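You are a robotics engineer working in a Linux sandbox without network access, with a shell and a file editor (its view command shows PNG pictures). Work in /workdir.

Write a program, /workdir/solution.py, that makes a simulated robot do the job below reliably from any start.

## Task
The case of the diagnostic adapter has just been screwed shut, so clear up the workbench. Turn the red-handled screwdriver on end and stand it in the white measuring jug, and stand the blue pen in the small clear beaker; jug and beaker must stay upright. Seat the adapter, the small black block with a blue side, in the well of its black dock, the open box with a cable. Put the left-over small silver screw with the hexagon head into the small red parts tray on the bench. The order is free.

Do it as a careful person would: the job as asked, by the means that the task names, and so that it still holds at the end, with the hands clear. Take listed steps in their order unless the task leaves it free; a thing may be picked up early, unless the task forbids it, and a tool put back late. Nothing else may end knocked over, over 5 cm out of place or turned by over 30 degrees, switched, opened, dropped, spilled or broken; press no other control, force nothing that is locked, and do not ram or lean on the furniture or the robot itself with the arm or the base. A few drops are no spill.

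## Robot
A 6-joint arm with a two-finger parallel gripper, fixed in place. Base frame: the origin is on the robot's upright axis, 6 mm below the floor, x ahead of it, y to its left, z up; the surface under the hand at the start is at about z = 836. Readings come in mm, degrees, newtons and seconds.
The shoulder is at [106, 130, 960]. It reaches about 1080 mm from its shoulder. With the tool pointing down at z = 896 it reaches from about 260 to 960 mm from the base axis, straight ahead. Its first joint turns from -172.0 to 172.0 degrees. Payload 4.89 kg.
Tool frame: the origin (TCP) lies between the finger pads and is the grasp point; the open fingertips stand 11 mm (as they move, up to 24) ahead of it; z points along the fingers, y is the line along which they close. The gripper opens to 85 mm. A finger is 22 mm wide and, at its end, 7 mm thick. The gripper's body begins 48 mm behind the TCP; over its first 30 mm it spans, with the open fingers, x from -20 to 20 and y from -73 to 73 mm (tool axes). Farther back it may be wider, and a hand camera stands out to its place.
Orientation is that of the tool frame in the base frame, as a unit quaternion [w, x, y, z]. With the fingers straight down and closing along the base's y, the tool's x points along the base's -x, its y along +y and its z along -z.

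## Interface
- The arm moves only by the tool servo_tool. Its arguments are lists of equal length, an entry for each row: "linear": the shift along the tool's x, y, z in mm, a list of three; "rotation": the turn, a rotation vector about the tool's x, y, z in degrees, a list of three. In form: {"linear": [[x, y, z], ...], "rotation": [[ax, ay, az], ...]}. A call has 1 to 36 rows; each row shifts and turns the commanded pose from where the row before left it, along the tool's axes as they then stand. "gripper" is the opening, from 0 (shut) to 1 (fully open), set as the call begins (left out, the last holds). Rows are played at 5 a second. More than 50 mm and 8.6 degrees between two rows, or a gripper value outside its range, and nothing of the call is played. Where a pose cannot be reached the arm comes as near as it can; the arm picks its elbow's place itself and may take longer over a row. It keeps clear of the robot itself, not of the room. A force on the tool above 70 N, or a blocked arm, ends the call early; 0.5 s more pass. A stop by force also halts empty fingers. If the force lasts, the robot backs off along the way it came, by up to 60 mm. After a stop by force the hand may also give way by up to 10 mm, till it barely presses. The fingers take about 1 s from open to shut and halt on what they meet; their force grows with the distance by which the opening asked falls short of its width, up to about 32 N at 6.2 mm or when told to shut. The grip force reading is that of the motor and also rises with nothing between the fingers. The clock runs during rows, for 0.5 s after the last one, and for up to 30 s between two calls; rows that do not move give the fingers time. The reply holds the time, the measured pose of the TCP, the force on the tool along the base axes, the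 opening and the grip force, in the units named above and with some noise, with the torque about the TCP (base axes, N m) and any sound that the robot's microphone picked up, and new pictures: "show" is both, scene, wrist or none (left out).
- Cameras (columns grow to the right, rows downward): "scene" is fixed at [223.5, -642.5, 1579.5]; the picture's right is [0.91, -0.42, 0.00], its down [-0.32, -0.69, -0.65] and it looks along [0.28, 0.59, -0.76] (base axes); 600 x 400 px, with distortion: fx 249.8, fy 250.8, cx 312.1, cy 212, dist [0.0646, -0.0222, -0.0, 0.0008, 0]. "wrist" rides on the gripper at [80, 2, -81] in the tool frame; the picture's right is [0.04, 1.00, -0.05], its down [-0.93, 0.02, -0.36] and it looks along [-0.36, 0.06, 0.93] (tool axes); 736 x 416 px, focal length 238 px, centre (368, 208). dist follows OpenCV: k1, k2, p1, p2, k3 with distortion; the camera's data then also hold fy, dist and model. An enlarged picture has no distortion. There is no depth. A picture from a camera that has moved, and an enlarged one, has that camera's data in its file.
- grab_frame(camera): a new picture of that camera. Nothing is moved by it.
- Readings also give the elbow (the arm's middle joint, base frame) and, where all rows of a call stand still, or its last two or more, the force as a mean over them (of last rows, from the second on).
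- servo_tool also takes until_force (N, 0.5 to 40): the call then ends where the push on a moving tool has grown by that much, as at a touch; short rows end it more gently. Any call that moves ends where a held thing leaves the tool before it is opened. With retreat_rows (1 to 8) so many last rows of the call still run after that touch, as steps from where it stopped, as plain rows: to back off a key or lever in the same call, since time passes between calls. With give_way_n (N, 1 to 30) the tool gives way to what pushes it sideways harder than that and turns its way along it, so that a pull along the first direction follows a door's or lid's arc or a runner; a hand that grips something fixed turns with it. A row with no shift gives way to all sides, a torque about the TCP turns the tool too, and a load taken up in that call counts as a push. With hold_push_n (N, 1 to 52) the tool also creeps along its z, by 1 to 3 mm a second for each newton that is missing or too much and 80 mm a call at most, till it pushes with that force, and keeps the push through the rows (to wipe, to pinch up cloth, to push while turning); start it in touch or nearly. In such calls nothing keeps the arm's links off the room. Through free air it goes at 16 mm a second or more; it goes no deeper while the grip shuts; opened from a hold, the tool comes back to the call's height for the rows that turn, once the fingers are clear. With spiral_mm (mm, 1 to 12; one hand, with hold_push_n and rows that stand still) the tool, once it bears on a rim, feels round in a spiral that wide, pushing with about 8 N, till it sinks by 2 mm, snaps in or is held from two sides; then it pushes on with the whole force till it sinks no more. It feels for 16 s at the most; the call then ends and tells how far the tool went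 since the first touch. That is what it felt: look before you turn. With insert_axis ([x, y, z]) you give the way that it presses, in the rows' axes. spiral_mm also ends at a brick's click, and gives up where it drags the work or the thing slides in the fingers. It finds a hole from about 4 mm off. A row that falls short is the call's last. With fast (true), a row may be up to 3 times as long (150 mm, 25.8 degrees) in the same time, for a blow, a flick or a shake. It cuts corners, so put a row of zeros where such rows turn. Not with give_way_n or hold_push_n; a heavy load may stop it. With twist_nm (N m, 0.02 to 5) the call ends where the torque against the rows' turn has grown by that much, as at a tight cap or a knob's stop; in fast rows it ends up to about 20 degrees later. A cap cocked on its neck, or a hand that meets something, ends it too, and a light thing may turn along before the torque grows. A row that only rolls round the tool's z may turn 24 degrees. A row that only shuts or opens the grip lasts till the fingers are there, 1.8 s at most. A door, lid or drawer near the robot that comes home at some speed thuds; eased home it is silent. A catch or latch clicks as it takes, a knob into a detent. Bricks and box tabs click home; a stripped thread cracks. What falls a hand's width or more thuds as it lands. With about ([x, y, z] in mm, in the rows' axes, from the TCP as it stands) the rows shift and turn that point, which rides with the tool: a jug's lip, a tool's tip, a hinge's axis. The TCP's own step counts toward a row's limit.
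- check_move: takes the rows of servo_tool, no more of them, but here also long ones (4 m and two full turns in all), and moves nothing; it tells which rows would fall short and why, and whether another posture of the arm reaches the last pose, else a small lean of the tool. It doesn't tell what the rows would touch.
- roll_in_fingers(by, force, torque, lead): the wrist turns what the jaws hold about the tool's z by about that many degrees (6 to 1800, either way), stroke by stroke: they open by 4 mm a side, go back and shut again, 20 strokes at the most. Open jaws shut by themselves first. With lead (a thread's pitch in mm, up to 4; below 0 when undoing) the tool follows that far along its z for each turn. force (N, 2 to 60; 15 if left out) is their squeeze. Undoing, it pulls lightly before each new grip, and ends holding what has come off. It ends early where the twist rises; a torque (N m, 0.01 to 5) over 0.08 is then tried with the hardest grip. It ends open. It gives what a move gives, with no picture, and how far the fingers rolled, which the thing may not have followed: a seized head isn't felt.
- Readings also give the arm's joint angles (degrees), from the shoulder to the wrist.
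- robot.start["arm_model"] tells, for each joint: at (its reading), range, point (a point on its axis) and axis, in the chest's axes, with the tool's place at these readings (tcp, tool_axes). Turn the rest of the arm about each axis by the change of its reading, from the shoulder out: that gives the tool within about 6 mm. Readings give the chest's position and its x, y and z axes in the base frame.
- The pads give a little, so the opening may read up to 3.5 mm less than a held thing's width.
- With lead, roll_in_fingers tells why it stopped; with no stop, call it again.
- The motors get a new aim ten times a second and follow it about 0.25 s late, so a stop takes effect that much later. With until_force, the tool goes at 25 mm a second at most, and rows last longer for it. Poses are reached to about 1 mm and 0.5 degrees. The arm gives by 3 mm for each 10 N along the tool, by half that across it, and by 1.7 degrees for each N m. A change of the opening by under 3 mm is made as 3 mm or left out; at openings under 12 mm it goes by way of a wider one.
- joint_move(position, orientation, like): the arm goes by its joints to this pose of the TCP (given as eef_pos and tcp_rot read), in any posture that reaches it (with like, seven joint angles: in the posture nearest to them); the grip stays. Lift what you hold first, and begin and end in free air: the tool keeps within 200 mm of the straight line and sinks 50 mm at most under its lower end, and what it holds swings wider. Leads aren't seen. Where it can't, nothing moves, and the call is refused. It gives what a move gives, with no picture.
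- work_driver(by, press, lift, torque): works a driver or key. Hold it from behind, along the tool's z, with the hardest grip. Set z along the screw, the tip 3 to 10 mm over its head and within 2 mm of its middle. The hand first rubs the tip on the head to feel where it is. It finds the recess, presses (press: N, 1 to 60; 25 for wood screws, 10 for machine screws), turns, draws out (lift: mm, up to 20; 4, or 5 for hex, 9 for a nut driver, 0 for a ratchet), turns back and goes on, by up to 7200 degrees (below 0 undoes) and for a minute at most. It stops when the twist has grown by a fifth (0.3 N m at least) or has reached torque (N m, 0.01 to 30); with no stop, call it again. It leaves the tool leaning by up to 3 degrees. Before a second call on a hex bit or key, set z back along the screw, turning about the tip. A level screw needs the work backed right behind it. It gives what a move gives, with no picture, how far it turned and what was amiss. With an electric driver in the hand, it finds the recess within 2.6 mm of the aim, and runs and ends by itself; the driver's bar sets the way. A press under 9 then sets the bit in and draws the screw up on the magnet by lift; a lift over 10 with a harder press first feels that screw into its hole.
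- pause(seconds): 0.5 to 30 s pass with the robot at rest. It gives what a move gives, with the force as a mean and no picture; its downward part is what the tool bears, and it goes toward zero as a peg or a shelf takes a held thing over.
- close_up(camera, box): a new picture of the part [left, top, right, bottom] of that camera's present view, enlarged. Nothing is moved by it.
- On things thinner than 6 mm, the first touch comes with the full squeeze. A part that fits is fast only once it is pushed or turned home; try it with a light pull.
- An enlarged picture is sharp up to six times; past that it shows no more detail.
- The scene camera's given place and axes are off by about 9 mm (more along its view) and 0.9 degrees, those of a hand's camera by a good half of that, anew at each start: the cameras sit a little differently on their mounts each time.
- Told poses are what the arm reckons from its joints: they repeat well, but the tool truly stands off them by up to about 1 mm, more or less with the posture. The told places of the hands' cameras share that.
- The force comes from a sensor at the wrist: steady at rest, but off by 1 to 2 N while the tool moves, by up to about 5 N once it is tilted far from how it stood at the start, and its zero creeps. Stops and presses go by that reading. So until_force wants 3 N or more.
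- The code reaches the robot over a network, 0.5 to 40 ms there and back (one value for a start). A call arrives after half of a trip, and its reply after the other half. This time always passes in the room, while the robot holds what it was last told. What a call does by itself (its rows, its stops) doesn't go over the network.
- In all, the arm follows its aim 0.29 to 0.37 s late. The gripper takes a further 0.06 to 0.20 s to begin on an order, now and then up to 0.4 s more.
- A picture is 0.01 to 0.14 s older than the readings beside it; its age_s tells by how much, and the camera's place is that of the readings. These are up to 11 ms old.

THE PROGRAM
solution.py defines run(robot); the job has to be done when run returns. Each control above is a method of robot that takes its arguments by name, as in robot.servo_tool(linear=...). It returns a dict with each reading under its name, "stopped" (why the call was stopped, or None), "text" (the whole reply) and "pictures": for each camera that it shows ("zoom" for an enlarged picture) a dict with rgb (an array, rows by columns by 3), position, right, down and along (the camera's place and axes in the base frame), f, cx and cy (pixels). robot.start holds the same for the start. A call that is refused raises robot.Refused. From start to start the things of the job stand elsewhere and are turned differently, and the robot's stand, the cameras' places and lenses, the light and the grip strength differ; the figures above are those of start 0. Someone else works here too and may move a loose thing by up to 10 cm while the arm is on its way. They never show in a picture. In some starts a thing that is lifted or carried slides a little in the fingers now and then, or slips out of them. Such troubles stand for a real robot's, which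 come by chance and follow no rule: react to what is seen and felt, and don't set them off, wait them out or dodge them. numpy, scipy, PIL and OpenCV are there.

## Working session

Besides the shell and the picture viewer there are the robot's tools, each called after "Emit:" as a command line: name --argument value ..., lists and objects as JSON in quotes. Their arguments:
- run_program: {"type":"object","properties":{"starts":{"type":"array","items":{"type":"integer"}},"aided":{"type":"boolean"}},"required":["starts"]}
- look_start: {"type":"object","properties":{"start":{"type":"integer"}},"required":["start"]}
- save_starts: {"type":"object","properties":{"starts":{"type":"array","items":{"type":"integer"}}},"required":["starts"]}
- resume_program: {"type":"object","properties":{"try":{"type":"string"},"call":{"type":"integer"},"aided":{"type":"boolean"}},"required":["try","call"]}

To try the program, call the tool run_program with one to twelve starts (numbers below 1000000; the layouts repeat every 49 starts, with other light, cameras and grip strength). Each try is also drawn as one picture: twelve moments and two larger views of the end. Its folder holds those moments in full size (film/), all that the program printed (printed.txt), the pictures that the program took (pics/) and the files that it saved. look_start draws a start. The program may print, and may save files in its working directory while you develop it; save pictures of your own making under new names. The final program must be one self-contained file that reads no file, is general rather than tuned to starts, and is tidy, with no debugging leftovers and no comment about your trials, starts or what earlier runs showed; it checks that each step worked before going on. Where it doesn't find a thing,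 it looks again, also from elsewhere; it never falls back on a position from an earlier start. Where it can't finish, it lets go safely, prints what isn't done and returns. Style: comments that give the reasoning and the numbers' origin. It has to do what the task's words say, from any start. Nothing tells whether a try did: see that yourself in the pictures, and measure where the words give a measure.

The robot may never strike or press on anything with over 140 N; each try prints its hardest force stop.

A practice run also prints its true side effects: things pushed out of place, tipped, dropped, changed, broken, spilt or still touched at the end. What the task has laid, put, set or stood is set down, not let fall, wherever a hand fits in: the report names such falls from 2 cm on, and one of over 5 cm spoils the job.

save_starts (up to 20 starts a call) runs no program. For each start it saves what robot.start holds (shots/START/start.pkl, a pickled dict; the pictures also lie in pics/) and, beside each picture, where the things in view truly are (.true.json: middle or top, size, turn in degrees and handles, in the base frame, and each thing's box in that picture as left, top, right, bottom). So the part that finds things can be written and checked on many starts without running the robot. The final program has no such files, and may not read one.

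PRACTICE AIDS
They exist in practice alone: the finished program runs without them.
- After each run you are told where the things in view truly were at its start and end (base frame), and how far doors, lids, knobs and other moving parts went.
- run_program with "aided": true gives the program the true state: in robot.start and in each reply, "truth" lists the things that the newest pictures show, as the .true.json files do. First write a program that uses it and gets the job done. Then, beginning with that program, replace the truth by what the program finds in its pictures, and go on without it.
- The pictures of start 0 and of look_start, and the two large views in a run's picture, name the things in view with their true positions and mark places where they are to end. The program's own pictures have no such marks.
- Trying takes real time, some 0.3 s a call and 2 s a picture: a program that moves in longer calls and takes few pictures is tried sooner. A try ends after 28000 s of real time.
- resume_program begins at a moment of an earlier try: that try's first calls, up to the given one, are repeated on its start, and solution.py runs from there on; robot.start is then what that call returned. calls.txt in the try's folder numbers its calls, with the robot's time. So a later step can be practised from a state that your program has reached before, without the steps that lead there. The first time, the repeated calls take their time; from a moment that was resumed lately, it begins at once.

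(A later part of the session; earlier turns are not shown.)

Emit:
run_program --starts '[40,41,42,43,44,45,46,47,48,301,302,303]'

```text
start 40: the program ran to its end; ended at 251 s after 124 calls; force stops 0; side effects: none; picture: runs/032_start40/film.png
truly, at the start (base frame, mm): screwdriver middle [414.0, -110.0, 840.0], turned 48.0 degrees; measuring jug middle [318.0, -589.0, 891.0], turned -104.0 degrees; pen middle [540.0, -58.0, 833.0], turned -92.0 degrees; beaker middle [876.0, -585.0, 866.0], turned -118.0 degrees; diagnostic adapter middle [670.0, -26.0, 853.0], turned 22.0 degrees; adapter dock well top [877.0, 70.0, 838.0], turned 105.0 degrees; adapter dock middle [877.0, 70.0, 844.0], turned 105.0 degrees; eight millimetre bolt middle [417.0, -480.0, 835.0], turned -168.0 degrees; parts tray middle [487.0, 175.0, 843.0], turned 19.0 degrees
truly, at the end (base frame, mm): screwdriver middle [315.0, -621.0, 922.0], turned 92.0 degrees; measuring jug middle [318.0, -589.0, 891.0], turned -104.0 degrees; pen middle [890.0, -593.0, 894.0], turned 150.0 degrees; beaker middle [876.0, -585.0, 866.0], turned -118.0 degrees; diagnostic adapter middle [876.0, 69.0, 863.0], turned -75.0 degrees; adapter dock well top [877.0, 70.0, 838.0], turned 105.0 degrees; adapter dock middle [877.0, 70.0, 844.0], turned 105.0 degrees; eight millimetre bolt middle [488.0, 176.0, 839.0], turned 109.0 degrees; parts tray middle [487.0, 175.0, 843.0], turned 19.0 degrees
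truly, parts that move: computer power key slides from 0 (shut) to 4 (open) mm: -0 at the start, -0 to -0 on the way, -0 at the end; sanitiser pump slides from 0 (shut) to 13 (open) mm: -0 at the start, -0 to -0 on the way, -0 at the end; remote power key slides from 0 (shut) to 4 (open) mm: -0 at the start, -0 to -0 on the way, -0 at the end
All four things are seen to be in their places.

start 41: the program ran to its end; ended at 255 s after 128 calls; force stops 0; side effects: none; picture: runs/032_start41/film.png
truly, at the start (base frame, mm): screwdriver middle [643.0, -206.0, 837.0], turned 58.0 degrees; measuring jug middle [271.0, -441.0, 887.0], turned 8.0 degrees; pen middle [590.0, -119.0, 829.0], turned 6.0 degrees; beaker middle [610.0, -670.0, 862.0], turned 55.0 degrees; diagnostic adapter middle [898.0, -395.0, 850.0], turned 33.0 degrees; adapter dock well top [992.0, -278.0, 834.0], turned 134.0 degrees; adapter dock middle [992.0, -278.0, 841.0], turned 134.0 degrees; eight millimetre bolt middle [271.0, -300.0, 831.0], turned 19.0 degrees; parts tray middle [865.0, 138.0, 840.0], turned -85.0 degrees; sanitiser pump middle [697.0, -595.0, 1009.0], slid to -0.0 (shut 0.0, open 13.0)
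truly, at the end (base frame, mm): screwdriver middle [365.0, -365.0, 918.0], turned -138.0 degrees; measuring jug middle [336.0, -376.0, 887.0], turned 7.0 degrees; pen middle [620.0, -682.0, 891.0], turned 130.0 degrees; beaker middle [610.0, -671.0, 862.0], turned 55.0 degrees; diagnostic adapter middle [991.0, -278.0, 860.0], turned -46.0 degrees; adapter dock well top [992.0, -278.0, 834.0], turned 134.0 degrees; adapter dock middle [992.0, -278.0, 841.0], turned 134.0 degrees; eight millimetre bolt middle [866.0, 137.0, 835.0], turned -175.0 degrees; parts tray middle [865.0, 138.0, 840.0], turned -85.0 degrees
truly, parts that move: sanitiser pump slides from 0 (shut) to 13 (open) mm: -0 at the start, -0 to -0 on the way, -0 at the end; computer power key slides from 0 (shut) to 4 (open) mm: -0 at the start, -0 to -0 on the way, -0 at the end; remote power key slides from 0 (shut) to 4 (open) mm: -0 at the start, -0 to -0 on the way, -0 at the end; workbench left drawer slides from 0 (shut) to 440 (open) mm: 0 at the start, 0 to 0 on the way, 0 at the end
All four things are seen to be in their places.

start 42: the program ran to its end; ended at 261 s after 137 calls; force stops 0; side effects: none; picture: runs/032_start42/film.png
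truly, at the start (base frame, mm): screwdriver middle [509.0, -160.0, 834.0], turned 145.0 degrees; measuring jug middle [262.0, -455.0, 885.0], turned 75.0 degrees; pen middle [717.0, -242.0, 827.0], turned 152.0 degrees; beaker middle [528.0, -775.0, 860.0], turned 75.0 degrees; diagnostic adapter middle [865.0, -551.0, 847.0], turned 18.0 degrees; adapter dock well top [947.0, -382.0, 832.0], turned 96.0 degrees; adapter dock middle [947.0, -382.0, 838.0], turned 96.0 degrees; eight millimetre bolt middle [426.0, -438.0, 829.0], turned 70.0 degrees; parts tray middle [776.0, -90.0, 837.0], turned -61.0 degrees; computer power key middle [249.0, -734.0, 982.0], slid to -0.0 (shut 0.0, open 4.0); small computer middle [320.0, -816.0, 982.0], turned -139.0 degrees; car key middle [338.0, -664.0, 830.0], turned -59.0 degrees; socket middle [140.0, -798.0, 841.0], turned -139.0 degrees
truly, at the end (base frame, mm): screwdriver middle [276.0, -428.0, 916.0], turned -151.0 degrees; measuring jug middle [261.0, -455.0, 885.0], turned 75.0 degrees; pen middle [534.0, -789.0, 888.0], turned 115.0 degrees; beaker middle [528.0, -775.0, 860.0], turned 75.0 degrees; diagnostic adapter middle [947.0, -383.0, 857.0], turned 96.0 degrees; adapter dock well top [947.0, -382.0, 832.0], turned 96.0 degrees; adapter dock middle [947.0, -382.0, 838.0], turned 96.0 degrees; parts tray middle [776.0, -90.0, 837.0], turned -61.0 degrees; computer power key middle [249.0, -734.0, 982.0], slid to -0.0 (shut 0.0, open 4.0); small computer middle [320.0, -816.0, 982.0], turned -139.0 degrees; car key middle [338.0, -664.0, 830.0], turned -59.0 degrees; socket middle [140.0, -798.0, 841.0], turned -139.0 degrees
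truly, parts that move: computer power key slides from 0 (shut) to 4 (open) mm: -0 at the start, -0 to -0 on the way, -0 at the end; sanitiser pump slides from 0 (shut) to 13 (open) mm: -0 at the start, -0 to -0 on the way, -0 at the end; remote power key slides from 0 (shut) to 4 (open) mm: -0 at the start, -0 to -0 on the way, -0 at the end
Setback: the fingers missed the screwdriver.
All four things are seen to be in their places.

start 43: the program ran to its end; ended at 301 s after 163 calls; force stops 0; side effects: none; picture: runs/032_start43/film.png
truly, at the start (base frame, mm): screwdriver middle [606.0, -229.0, 848.0], turned 2.0 degrees; measuring jug middle [165.0, -506.0, 899.0], turned -157.0 degrees; pen middle [760.0, -307.0, 841.0], turned 37.0 degrees; beaker middle [648.0, -670.0, 874.0], turned 87.0 degrees; diagnostic adapter middle [812.0, -398.0, 861.0], turned -92.0 degrees; adapter dock well top [924.0, -309.0, 846.0], turned -63.0 degrees; adapter dock middle [924.0, -309.0, 852.0], turned -63.0 degrees; eight millimetre bolt middle [517.0, -120.0, 842.0], turned -78.0 degrees; parts tray middle [798.0, -33.0, 851.0], turned 20.0 degrees
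truly, at the end (base frame, mm): screwdriver middle [137.0, -519.0, 929.0], turned 44.0 degrees; measuring jug middle [166.0, -505.0, 899.0], turned -157.0 degrees; pen middle [660.0, -680.0, 902.0], turned 139.0 degrees; beaker middle [648.0, -670.0, 874.0], turned 87.0 degrees; diagnostic adapter middle [924.0, -308.0, 871.0], turned -62.0 degrees; adapter dock well top [924.0, -309.0, 846.0], turned -63.0 degrees; adapter dock middle [924.0, -309.0, 852.0], turned -63.0 degrees; eight millimetre bolt middle [799.0, -32.0, 846.0], turned 110.0 degrees; parts tray middle [798.0, -33.0, 851.0], turned 20.0 degrees
truly, parts that move: computer power key slides from 0 (shut) to 4 (open) mm: -0 at the start, -0 to -0 on the way, -0 at the end; sanitiser pump slides from 0 (shut) to 13 (open) mm: -0 at the start, -0 to -0 on the way, -0 at the end; remote power key slides from 0 (shut) to 4 (open) mm: -0 at the start, -0 to -0 on the way, -0 at the end; workbench drawer lock turns from 0 (shut) to 90 (open) degrees: 90 at the start, 90 to 90 on the way, 90 at the end; workbench right drawer slides from 0 (shut) to 440 (open) mm: 0 at the start, 0 to 0 on the way, 0 at the end; workbench left drawer slides from 0 (shut) to 440 (open) mm: 0 at the start, 0 to 0 on the way, 0 at the end
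Setback: the adapter slipped out of the fingers.
Setback: the adapter seems to have been moved.
All four things are seen to be in their places.

start 44: the program ran to its end; ended at 315 s after 172 calls; force stops 0; side effects: none; picture: runs/032_start44/film.png
truly, at the start (base frame, mm): screwdriver middle [415.0, -177.0, 847.0], turned 76.0 degrees; measuring jug middle [77.0, -606.0, 898.0], turned 35.0 degrees; pen middle [583.0, -368.0, 840.0], turned 56.0 degrees; beaker middle [448.0, -881.0, 873.0], turned -1.0 degrees; diagnostic adapter middle [653.0, -241.0, 860.0], turned 41.0 degrees; adapter dock well top [884.0, -449.0, 845.0], turned 180.0 degrees; adapter dock middle [884.0, -449.0, 851.0], turned 180.0 degrees; eight millimetre bolt middle [374.0, -358.0, 842.0], turned -116.0 degrees; parts tray middle [658.0, -4.0, 850.0], turned -110.0 degrees
truly, at the end (base frame, mm): screwdriver middle [89.0, -600.0, 929.0], turned 59.0 degrees; measuring jug middle [79.0, -602.0, 898.0], turned 35.0 degrees; pen middle [454.0, -895.0, 901.0], turned 117.0 degrees; beaker middle [447.0, -881.0, 873.0], turned -1.0 degrees; diagnostic adapter middle [887.0, -452.0, 870.0], turned -1.0 degrees; adapter dock well top [884.0, -449.0, 845.0], turned 180.0 degrees; adapter dock middle [884.0, -449.0, 851.0], turned 180.0 degrees; eight millimetre bolt middle [658.0, -7.0, 846.0], turned -20.0 degrees; parts tray middle [658.0, -4.0, 850.0], turned -110.0 degrees
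truly, parts that move: computer power key slides from 0 (shut) to 4 (open) mm: -0 at the start, -0 to -0 on the way, -0 at the end; sanitiser pump slides from 0 (shut) to 13 (open) mm: -0 at the start, -0 to -0 on the way, -0 at the end; remote power key slides from 0 (shut) to 4 (open) mm: -0 at the start, -0 to -0 on the way, -0 at the end; workbench drawer lock turns from 0 (shut) to 90 (open) degrees: 90 at the start, 90 to 90 on the way, 90 at the end; workbench left drawer slides from 0 (shut) to 440 (open) mm: 0 at the start, 0 to 0 on the way, 0 at the end; workbench right drawer slides from 0 (shut) to 440 (open) mm: 0 at the start, 0 to 0 on the way, 0 at the end; workbench left door turns from 0 (shut) to 105 (open) degrees: 0 at the start, 0 to 0 on the way, 0 at the end
Setback: the adapter slipped out of the fingers.
Setback: the fingers missed the screw.
Setback: the screwdriver slipped out of the fingers.
All four things are seen to be in their places.

start 45: the program ran to its end; ended at 252 s after 131 calls; force stops 0; side effects: none; picture: runs/032_start45/film.png
truly, at the start (base frame, mm): screwdriver middle [751.0, -126.0, 850.0], turned -150.0 degrees; measuring jug middle [262.0, -300.0, 901.0], turned -107.0 degrees; pen middle [449.0, -217.0, 843.0], turned -52.0 degrees; beaker middle [596.0, -610.0, 876.0], turned 114.0 degrees; diagnostic adapter middle [724.0, -338.0, 863.0], turned 95.0 degrees; adapter dock well top [986.0, -406.0, 847.0], turned -129.0 degrees; adapter dock middle [986.0, -406.0, 854.0], turned -129.0 degrees; eight millimetre bolt middle [542.0, -229.0, 844.0], turned 26.0 degrees; parts tray middle [718.0, 84.0, 853.0], turned 8.0 degrees
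truly, at the end (base frame, mm): screwdriver middle [246.0, -321.0, 932.0], turned -7.0 degrees; measuring jug middle [265.0, -301.0, 901.0], turned -108.0 degrees; pen middle [611.0, -611.0, 904.0], turned 174.0 degrees; beaker middle [596.0, -610.0, 876.0], turned 114.0 degrees; diagnostic adapter middle [986.0, -404.0, 873.0], turned 52.0 degrees; adapter dock well top [986.0, -406.0, 847.0], turned -129.0 degrees; adapter dock middle [986.0, -406.0, 854.0], turned -129.0 degrees; eight millimetre bolt middle [720.0, 84.0, 848.0], turned 98.0 degrees; parts tray middle [718.0, 84.0, 853.0], turned 8.0 degrees
truly, parts that move: sanitiser pump slides from 0 (shut) to 13 (open) mm: -0 at the start, -0 to -0 on the way, -0 at the end; computer power key slides from 0 (shut) to 4 (open) mm: -0 at the start, -0 to -0 on the way, -0 at the end; remote power key slides from 0 (shut) to 4 (open) mm: -0 at the start, -0 to -0 on the way, -0 at the end; workbench right drawer slides from 0 (shut) to 440 (open) mm: 0 at the start, 0 to 0 on the way, 0 at the end; workbench left drawer slides from 0 (shut) to 440 (open) mm: 0 at the start, 0 to 0 on the way, 0 at the end; workbench drawer lock turns from 0 (shut) to 90 (open) degrees: 90 at the start, 90 to 90 on the way, 90 at the end; workbench left door turns from 0 (shut) to 105 (open) degrees: 0 at the start, 0 to 0 on the way, 0 at the end
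Setback: the adapter seems to have been moved.
All four things are seen to be in their places.

start 46: the program ran to its end; ended at 242 s after 124 calls; force stops 0; side effects: none; picture: runs/032_start46/film.png
truly, at the start (base frame, mm): screwdriver middle [358.0, -126.0, 849.0], turned 63.0 degrees; measuring jug middle [225.0, -507.0, 900.0], turned 90.0 degrees; pen middle [618.0, -171.0, 841.0], turned -50.0 degrees; beaker middle [598.0, -773.0, 875.0], turned 2.0 degrees; diagnostic adapter middle [763.0, -112.0, 862.0], turned 7.0 degrees; adapter dock well top [926.0, -191.0, 846.0], turned 74.0 degrees; adapter dock middle [926.0, -191.0, 853.0], turned 74.0 degrees; eight millimetre bolt middle [279.0, -314.0, 843.0], turned -100.0 degrees; parts tray middle [758.0, 186.0, 852.0], turned -13.0 degrees; sanitiser pump middle [717.0, -488.0, 1022.0], slid to -0.0 (shut 0.0, open 13.0); report sheet middle [557.0, -431.0, 837.0], its own corners [[380.0, -473.0, 837.0], [538.0, -612.0, 838.0], [734.0, -389.0, 838.0], [577.0, -250.0, 837.0]], 100% lying open; computer power key middle [317.0, -653.0, 996.0], slid to -0.0 (shut 0.0, open 4.0)
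truly, at the end (base frame, mm): screwdriver middle [235.0, -482.0, 930.0], turned -153.0 degrees; measuring jug middle [224.0, -507.0, 900.0], turned 89.0 degrees; pen middle [590.0, -787.0, 903.0], turned 60.0 degrees; beaker middle [598.0, -773.0, 875.0], turned 2.0 degrees; diagnostic adapter middle [927.0, -192.0, 872.0], turned 74.0 degrees; adapter dock well top [926.0, -191.0, 846.0], turned 74.0 degrees; adapter dock middle [926.0, -191.0, 853.0], turned 74.0 degrees; eight millimetre bolt middle [758.0, 187.0, 847.0], turned 77.0 degrees; parts tray middle [758.0, 186.0, 852.0], turned -13.0 degrees; sanitiser pump middle [717.0, -488.0, 1022.0], slid to -0.0 (shut 0.0, open 13.0); report sheet middle [557.0, -431.0, 837.0], its own corners [[380.0, -473.0, 837.0], [538.0, -612.0, 838.0], [734.0, -389.0, 838.0], [577.0, -250.0, 837.0]], 100% lying open; computer power key middle [317.0, -653.0, 996.0], slid to -0.0 (shut 0.0, open 4.0)
truly, parts that move: sanitiser pump slides from 0 (shut) to 13 (open) mm: -0 at the start, -0 to -0 on the way, -0 at the end; computer power key slides from 0 (shut) to 4 (open) mm: -0 at the start, -0 to -0 on the way, -0 at the end; remote power key slides from 0 (shut) to 4 (open) mm: -0 at the start, -0 to -0 on the way, -0 at the end; workbench left drawer slides from 0 (shut) to 440 (open) mm: 0 at the start, 0 to 0 on the way, 0 at the end; workbench drawer lock turns from 0 (shut) to 90 (open) degrees: 90 at the start, 90 to 90 on the way, 90 at the end; workbench right drawer slides from 0 (shut) to 440 (open) mm: 0 at the start, 0 to 0 on the way, 0 at the end; workbench right door turns from 0 (shut) to 105 (open) degrees: 0 at the start, 0 to 0 on the way, 0 at the end
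All four things are seen to be in their places.

start 47: the program ran to its end; ended at 362 s after 202 calls; force stops 0; side effects: none; picture: runs/032_start47/film.png
truly, at the start (base frame, mm): screwdriver middle [448.0, -263.0, 843.0], turned 51.0 degrees; measuring jug middle [229.0, -461.0, 894.0], turned -150.0 degrees; pen middle [554.0, -386.0, 836.0], turned -48.0 degrees; beaker middle [514.0, -819.0, 869.0], turned -88.0 degrees; diagnostic adapter middle [665.0, -480.0, 856.0], turned -16.0 degrees; adapter dock well top [890.0, -384.0, 841.0], turned -101.0 degrees; adapter dock middle [890.0, -384.0, 847.0], turned -101.0 degrees; eight millimetre bolt middle [375.0, -212.0, 837.0], turned 145.0 degrees; parts tray middle [611.0, 54.0, 846.0], turned 126.0 degrees
truly, at the end (base frame, mm): screwdriver middle [220.0, -469.0, 924.0], turned -163.0 degrees; measuring jug middle [226.0, -462.0, 894.0], turned -150.0 degrees; pen middle [528.0, -825.0, 897.0], turned 156.0 degrees; beaker middle [514.0, -819.0, 869.0], turned -88.0 degrees; diagnostic adapter middle [890.0, -386.0, 866.0], turned -101.0 degrees; adapter dock well top [890.0, -384.0, 841.0], turned -101.0 degrees; adapter dock middle [890.0, -384.0, 847.0], turned -101.0 degrees; eight millimetre bolt middle [613.0, 53.0, 841.0], turned -144.0 degrees; parts tray middle [611.0, 54.0, 846.0], turned 126.0 degrees
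truly, parts that move: computer power key slides from 0 (shut) to 4 (open) mm: -0 at the start, -0 to -0 on the way, -0 at the end; sanitiser pump slides from 0 (shut) to 13 (open) mm: -0 at the start, -0 to -0 on the way, -0 at the end; remote power key slides from 0 (shut) to 4 (open) mm: -0 at the start, -0 to -0 on the way, -0 at the end
Setback: the adapter seems to have been moved.
Setback: the adapter slipped out of the fingers.
Setback: the adapter slipped out of the fingers.
Setback: the screw slipped out of the fingers.
All four things are seen to be in their places.

start 48: the program ran to its end; ended at 313 s after 154 calls; force stops 0; side effects: none; picture: runs/032_start48/film.png
truly, at the start (base frame, mm): screwdriver middle [555.0, -160.0, 838.0], turned 6.0 degrees; measuring jug middle [330.0, -315.0, 888.0], turned -46.0 degrees; pen middle [452.0, -297.0, 830.0], turned -70.0 degrees; beaker middle [563.0, -795.0, 863.0], turned 135.0 degrees; diagnostic adapter middle [866.0, -384.0, 851.0], turned -155.0 degrees; adapter dock well top [768.0, -140.0, 835.0], turned 121.0 degrees; adapter dock middle [768.0, -140.0, 842.0], turned 121.0 degrees; eight millimetre bolt middle [422.0, -206.0, 832.0], turned -140.0 degrees; parts tray middle [882.0, 242.0, 841.0], turned -124.0 degrees
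truly, at the end (base frame, mm): screwdriver middle [353.0, -326.0, 919.0], turned -150.0 degrees; measuring jug middle [329.0, -317.0, 888.0], turned -46.0 degrees; pen middle [567.0, -811.0, 892.0], turned 112.0 degrees; beaker middle [564.0, -796.0, 863.0], turned 135.0 degrees; diagnostic adapter middle [773.0, -142.0, 861.0], turned -59.0 degrees; adapter dock well top [768.0, -140.0, 835.0], turned 121.0 degrees; adapter dock middle [768.0, -140.0, 842.0], turned 121.0 degrees; eight millimetre bolt middle [882.0, 241.0, 836.0], turned 146.0 degrees; parts tray middle [882.0, 242.0, 841.0], turned -124.0 degrees
truly, parts that move: computer power key slides from 0 (shut) to 4 (open) mm: -0 at the start, -0 to -0 on the way, -0 at the end; sanitiser pump slides from 0 (shut) to 13 (open) mm: -0 at the start, -0 to -0 on the way, -0 at the end; remote power key slides from 0 (shut) to 4 (open) mm: -0 at the start, -0 to -0 on the way, -0 at the end; workbench left drawer slides from 0 (shut) to 440 (open) mm: 0 at the start, 0 to 0 on the way, 0 at the end; workbench drawer lock turns from 0 (shut) to 90 (open) degrees: 90 at the start, 90 to 90 on the way, 90 at the end; workbench right drawer slides from 0 (shut) to 440 (open) mm: 0 at the start, 0 to 0 on the way, 0 at the end
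Setback: the fingers missed the screw.
All four things are seen to be in their places.

start 301: the program ran to its end; ended at 229 s after 122 calls; force stops 0; side effects: none; picture: runs/032_start301/film.png
truly, at the start (base frame, mm): screwdriver middle [353.0, 174.0, 851.0], turned 104.0 degrees; measuring jug middle [384.0, -262.0, 902.0], turned 82.0 degrees; pen middle [516.0, 157.0, 844.0], turned 48.0 degrees; beaker middle [882.0, -444.0, 877.0], turned -159.0 degrees; diagnostic adapter middle [748.0, 151.0, 864.0], turned -124.0 degrees; adapter dock well top [630.0, 292.0, 849.0], turned -26.0 degrees; adapter dock middle [630.0, 292.0, 855.0], turned -26.0 degrees; eight millimetre bolt middle [328.0, -51.0, 845.0], turned 53.0 degrees; parts tray middle [364.0, 457.0, 854.0], turned 78.0 degrees; sanitiser pump middle [814.0, -104.0, 1024.0], slid to -0.0 (shut 0.0, open 13.0)
truly, at the end (base frame, mm): screwdriver middle [395.0, -232.0, 933.0], turned -140.0 degrees; measuring jug middle [383.0, -261.0, 902.0], turned 80.0 degrees; pen middle [891.0, -457.0, 905.0], turned 130.0 degrees; beaker middle [882.0, -444.0, 877.0], turned -159.0 degrees; diagnostic adapter middle [632.0, 290.0, 874.0], turned 154.0 degrees; adapter dock well top [630.0, 292.0, 849.0], turned -26.0 degrees; adapter dock middle [630.0, 292.0, 855.0], turned -26.0 degrees; eight millimetre bolt middle [362.0, 457.0, 849.0], turned 168.0 degrees; parts tray middle [364.0, 457.0, 854.0], turned 78.0 degrees; sanitiser pump middle [814.0, -104.0, 1024.0], slid to -0.0 (shut 0.0, open 13.0)
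truly, parts that move: sanitiser pump slides from 0 (shut) to 13 (open) mm: -0 at the start, -0 to -0 on the way, -0 at the end; computer power key slides from 0 (shut) to 4 (open) mm: -0 at the start, -0 to -0 on the way, -0 at the end; remote power key slides from 0 (shut) to 4 (open) mm: -0 at the start, -0 to -0 on the way, -0 at the end; workbench left drawer slides from 0 (shut) to 440 (open) mm: 0 at the start, 0 to 0 on the way, 0 at the end; workbench right drawer slides from 0 (shut) to 440 (open) mm: 0 at the start, 0 to 0 on the way, 0 at the end; workbench drawer lock turns from 0 (shut) to 90 (open) degrees: 90 at the start, 90 to 90 on the way, 90 at the end; workbench right door turns from 0 (shut) to 105 (open) degrees: 0 at the start, 0 to 0 on the way, 0 at the end; workbench left door turns from 0 (shut) to 105 (open) degrees: 0 at the start, 0 to 0 on the way, 0 at the end
All four things are seen to be in their places.

start 302: the program ran to its end; ended at 229 s after 120 calls; force stops 0; side effects: none; picture: runs/032_start302/film.png
truly, at the start (base frame, mm): screwdriver middle [415.0, -84.0, 844.0], turned -98.0 degrees; measuring jug middle [383.0, -409.0, 894.0], turned -170.0 degrees; pen middle [542.0, -116.0, 836.0], turned 91.0 degrees; beaker middle [867.0, -426.0, 869.0], turned -120.0 degrees; diagnostic adapter middle [846.0, 38.0, 857.0], turned 129.0 degrees; adapter dock well top [935.0, 240.0, 841.0], turned -80.0 degrees; adapter dock middle [935.0, 240.0, 848.0], turned -80.0 degrees; eight millimetre bolt middle [340.0, -124.0, 838.0], turned -96.0 degrees; parts tray middle [409.0, 157.0, 847.0], turned 124.0 degrees; sanitiser pump middle [839.0, -217.0, 1016.0], slid to -0.0 (shut 0.0, open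 13.0); report sheet middle [675.0, -259.0, 832.0], its own corners [[552.0, -393.0, 832.0], [760.0, -420.0, 832.0], [798.0, -125.0, 832.0], [590.0, -98.0, 832.0]], 100% lying open; sanitiser bottle middle [851.0, -218.0, 909.0], turned -96.0 degrees; rubber stamp middle [845.0, -87.0, 871.0], turned -96.0 degrees
truly, at the end (base frame, mm): screwdriver middle [368.0, -406.0, 925.0], turned -143.0 degrees; measuring jug middle [380.0, -410.0, 894.0], turned -171.0 degrees; pen middle [880.0, -435.0, 898.0], turned 145.0 degrees; beaker middle [868.0, -426.0, 869.0], turned -120.0 degrees; diagnostic adapter middle [934.0, 239.0, 867.0], turned -79.0 degrees; adapter dock well top [935.0, 240.0, 841.0], turned -80.0 degrees; adapter dock middle [935.0, 240.0, 848.0], turned -80.0 degrees; eight millimetre bolt middle [409.0, 157.0, 842.0], turned 33.0 degrees; parts tray middle [409.0, 157.0, 847.0], turned 124.0 degrees; sanitiser pump middle [839.0, -217.0, 1016.0], slid to -0.0 (shut 0.0, open 13.0); report sheet middle [675.0, -259.0, 832.0], its own corners [[552.0, -393.0, 832.0], [760.0, -420.0, 832.0], [798.0, -125.0, 832.0], [590.0, -98.0, 832.0]], 100% lying open; sanitiser bottle middle [851.0, -218.0, 909.0], turned -96.0 degrees; rubber stamp middle [845.0, -87.0, 871.0], turned -96.0 degrees
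truly, parts that move: sanitiser pump slides from 0 (shut) to 13 (open) mm: -0 at the start, -0 to -0 on the way, -0 at the end; computer power key slides from 0 (shut) to 4 (open) mm: -0 at the start, -0 to -0 on the way, -0 at the end; remote power key slides from 0 (shut) to 4 (open) mm: -0 at the start, -0 to -0 on the way, -0 at the end
All four things are seen to be in their places.

start 303: the program ran to its end; ended at 251 s after 128 calls; force stops 0; side effects: none; picture: runs/032_start303/film.png
truly, at the start (base frame, mm): screwdriver middle [569.0, 3.0, 834.0], turned 73.0 degrees; measuring jug middle [255.0, -282.0, 884.0], turned 59.0 degrees; pen middle [608.0, -98.0, 826.0], turned -149.0 degrees; beaker middle [747.0, -533.0, 859.0], turned -33.0 degrees; diagnostic adapter middle [697.0, -177.0, 847.0], turned 131.0 degrees; adapter dock well top [952.0, -242.0, 831.0], turned 54.0 degrees; adapter dock middle [952.0, -242.0, 838.0], turned 54.0 degrees; eight millimetre bolt middle [384.0, -138.0, 828.0], turned 34.0 degrees; parts tray middle [813.0, 148.0, 837.0], turned -15.0 degrees; sanitiser pump middle [764.0, -435.0, 1006.0], slid to -0.0 (shut 0.0, open 13.0); report sheet middle [603.0, -383.0, 822.0], its own corners [[428.0, -431.0, 822.0], [590.0, -564.0, 822.0], [778.0, -335.0, 822.0], [616.0, -202.0, 822.0]], 100% lying open
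truly, at the end (base frame, mm): screwdriver middle [256.0, -263.0, 915.0], turned -4.0 degrees; measuring jug middle [258.0, -281.0, 884.0], turned 59.0 degrees; pen middle [753.0, -548.0, 887.0], turned 114.0 degrees; beaker middle [747.0, -534.0, 859.0], turned -33.0 degrees; diagnostic adapter middle [951.0, -238.0, 857.0], turned 52.0 degrees; adapter dock well top [952.0, -242.0, 831.0], turned 54.0 degrees; adapter dock middle [952.0, -242.0, 838.0], turned 54.0 degrees; eight millimetre bolt middle [814.0, 147.0, 832.0], turned -105.0 degrees; parts tray middle [813.0, 148.0, 837.0], turned -15.0 degrees; sanitiser pump middle [764.0, -435.0, 1006.0], slid to -0.0 (shut 0.0, open 13.0); report sheet middle [603.0, -383.0, 822.0], its own corners [[428.0, -431.0, 822.0], [590.0, -564.0, 822.0], [778.0, -335.0, 822.0], [616.0, -202.0, 822.0]], 100% lying open
truly, parts that move: sanitiser pump slides from 0 (shut) to 13 (open) mm: -0 at the start, -0 to -0 on the way, -0 at the end; computer power key slides from 0 (shut) to 4 (open) mm: -0 at the start, -0 to -0 on the way, -0 at the end; remote power key slides from 0 (shut) to 4 (open) mm: -0 at the start, -0 to -0 on the way, -0 at the end; workbench drawer lock turns from 0 (shut) to 90 (open) degrees: 90 at the start, 90 to 90 on the way, 90 at the end; workbench right drawer slides from 0 (shut) to 440 (open) mm: 0 at the start, 0 to 0 on the way, 0 at the end; workbench left drawer slides from 0 (shut) to 440 (open) mm: 0 at the start, 0 to 0 on the way, 0 at the end; workbench right door turns from 0 (shut) to 105 (open) degrees: 0 at the start, 0 to 0 on the way, 0 at the end
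All four things are seen to be in their places.
```

```bash
cd /workdir && cat runs/032_start42/calls.txt | sed -n 55,95p | cut -c1-140; ls runs/032_start42/pics | grep png | tr '\n' ' '; echo; cat runs/032_start41/calls.txt | sed -n 45,128p | cut -c1-100 | grep -n -E 'close_up|grab' ; ls runs/032_start41/pics | grep png | tr '\n' ' '
```

```text
55 106.0 s servo_tool
56 107.2 s servo_tool
57 109.5 s servo_tool
58 111.2 s servo_tool
59 118.3 s servo_tool
60 118.3 s grab_frame
61 121.2 s servo_tool
62 123.1 s servo_tool
63 123.2 s grab_frame
64 124.8 s servo_tool
65 126.7 s servo_tool
66 128.9 s servo_tool
67 128.9 s close_up
68 134.3 s servo_tool
69 134.4 s close_up
70 138.8 s servo_tool
71 138.8 s close_up
72 143.3 s servo_tool
73 143.3 s close_up
74 149.2 s servo_tool
75 149.2 s close_up
76 150.2 s servo_tool
77 152.7 s servo_tool
78 154.7 s servo_tool
79 156.0 s servo_tool
80 158.2 s servo_tool
81 158.3 s grab_frame
82 158.3 s close_up
83 160.0 s servo_tool
84 164.9 s servo_tool
85 169.2 s servo_tool
86 169.2 s close_up
87 169.4 s grab_frame
88 174.2 s servo_tool
89 175.7 s servo_tool
90 175.7 s grab_frame
91 177.6 s servo_tool
92 179.7 s servo_tool
93 185.1 s servo_tool
94 185.1 s close_up
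95 188.3 s servo_tool
000_scene.png 000_wrist.png 001_wrist.png 003_wrist.png 006_wrist.png 008_wrist.png 011_wrist.png 013_wrist.png 016_wrist.png 018_wrist.png 021_wrist.png 024_zoom.png 026_zoom.png 028_zoom.png 031_zoom.png 037_zoom.png 042_wrist.png 045_wrist.png 051_zoom.png 053_zoom.png 056_zoom.png 058_zoom.png 061_zoom.png 065_zoom.png 076_wrist.png 079_wrist.png 084_zoom.png 087_zoom.png 089_zoom.png 092_zoom.png 094_zoom.png 101_wrist.png 102_zoom.png 107_zoom.png 108_wrist.png 112_wrist.png 117_zoom.png 119_zoom.png 121_zoom.png 123_zoom.png 126_zoom.png 131_wrist.png 136_zoom.png 138_zoom.png 140_zoom.png 143_zoom.png 148_wrist.png 149_zoom.png 153_zoom.png 154_wrist.png 157_wrist.png 162_zoom.png 164_zoom.png 
2:46 89.8 s close_up
4:48 95.0 s close_up
6:50 100.1 s close_up
9:53 112.4 s close_up
19:63 133.4 s grab_frame
22:66 138.2 s grab_frame
26:70 143.6 s close_up
28:72 146.0 s close_up
30:74 153.2 s close_up
32:76 157.0 s close_up
34:78 162.5 s close_up
40:84 171.4 s grab_frame
41:85 171.4 s close_up
45:89 182.1 s close_up
46:90 182.3 s grab_frame
49:93 188.5 s grab_frame
53:97 197.7 s close_up
55:99 199.8 s close_up
57:101 202.6 s close_up
59:103 206.7 s close_up
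61:105 209.5 s close_up
63:107 213.7 s close_up
68:112 220.9 s grab_frame
69:113 220.9 s close_up
73:117 232.8 s close_up
74:118 232.9 s grab_frame
77:121 241.4 s grab_frame
81:125 248.0 s close_up
83:127 251.6 s close_up
000_scene.png 000_wrist.png 001_wrist.png 003_wrist.png 006_wrist.png 008_wrist.png 011_wrist.png 013_wrist.png 016_wrist.png 018_wrist.png 021_wrist.png 024_zoom.png 026_zoom.png 029_zoom.png 031_zoom.png 037_zoom.png 045_wrist.png 048_wrist.png 053_zoom.png 056_zoom.png 058_zoom.png 061_zoom.png 064_zoom.png 068_zoom.png 081_wrist.png 084_wrist.png 089_zoom.png 091_zoom.png 094_zoom.png 096_zoom.png 099_zoom.png 106_wrist.png 107_zoom.png 112_zoom.png 113_wrist.png 116_wrist.png 121_zoom.png 123_zoom.png 126_zoom.png 128_zoom.png 130_zoom.png 133_zoom.png 138_wrist.png 139_zoom.png 144_zoom.png 145_wrist.png 149_wrist.png 153_zoom.png 155_zoom.png 
```

View /workdir/runs/032_start41/film.png

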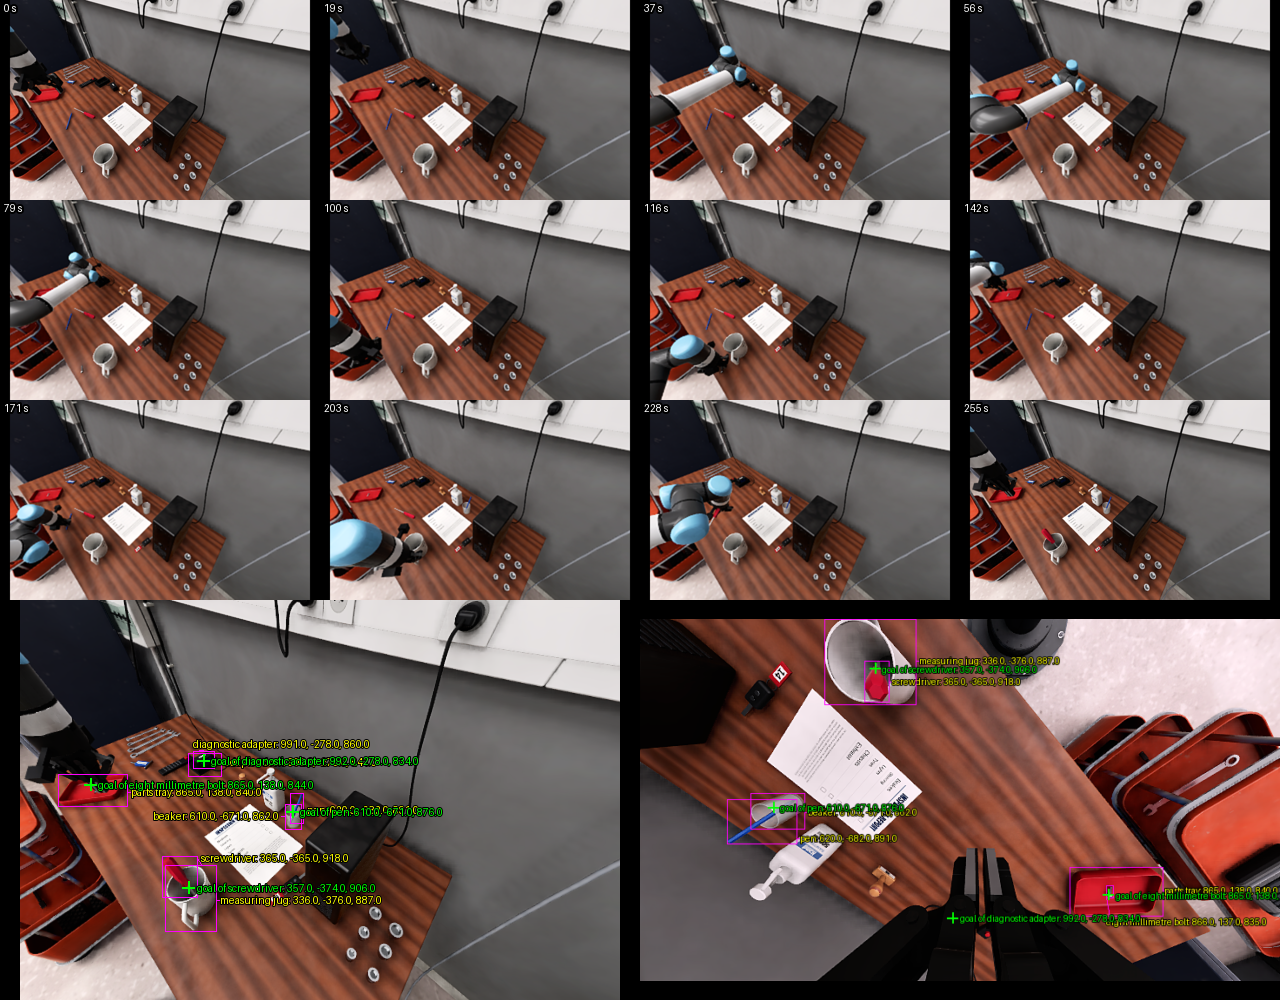

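```bash
cd /workdir && python - <<'E'
import cv2,numpy as np
r='runs/032_start42/pics/'
ims=[cv2.resize(cv2.imread(r+n+'_zoom.png'),(552,312)) for n in ('053','084','087','119','162','164')]
cv2.imwrite('/tmp/b.png',np.vstack([np.hstack(ims[i:i+2]) for i in (0,2,4)]))
E
```

```text
(no output)
```

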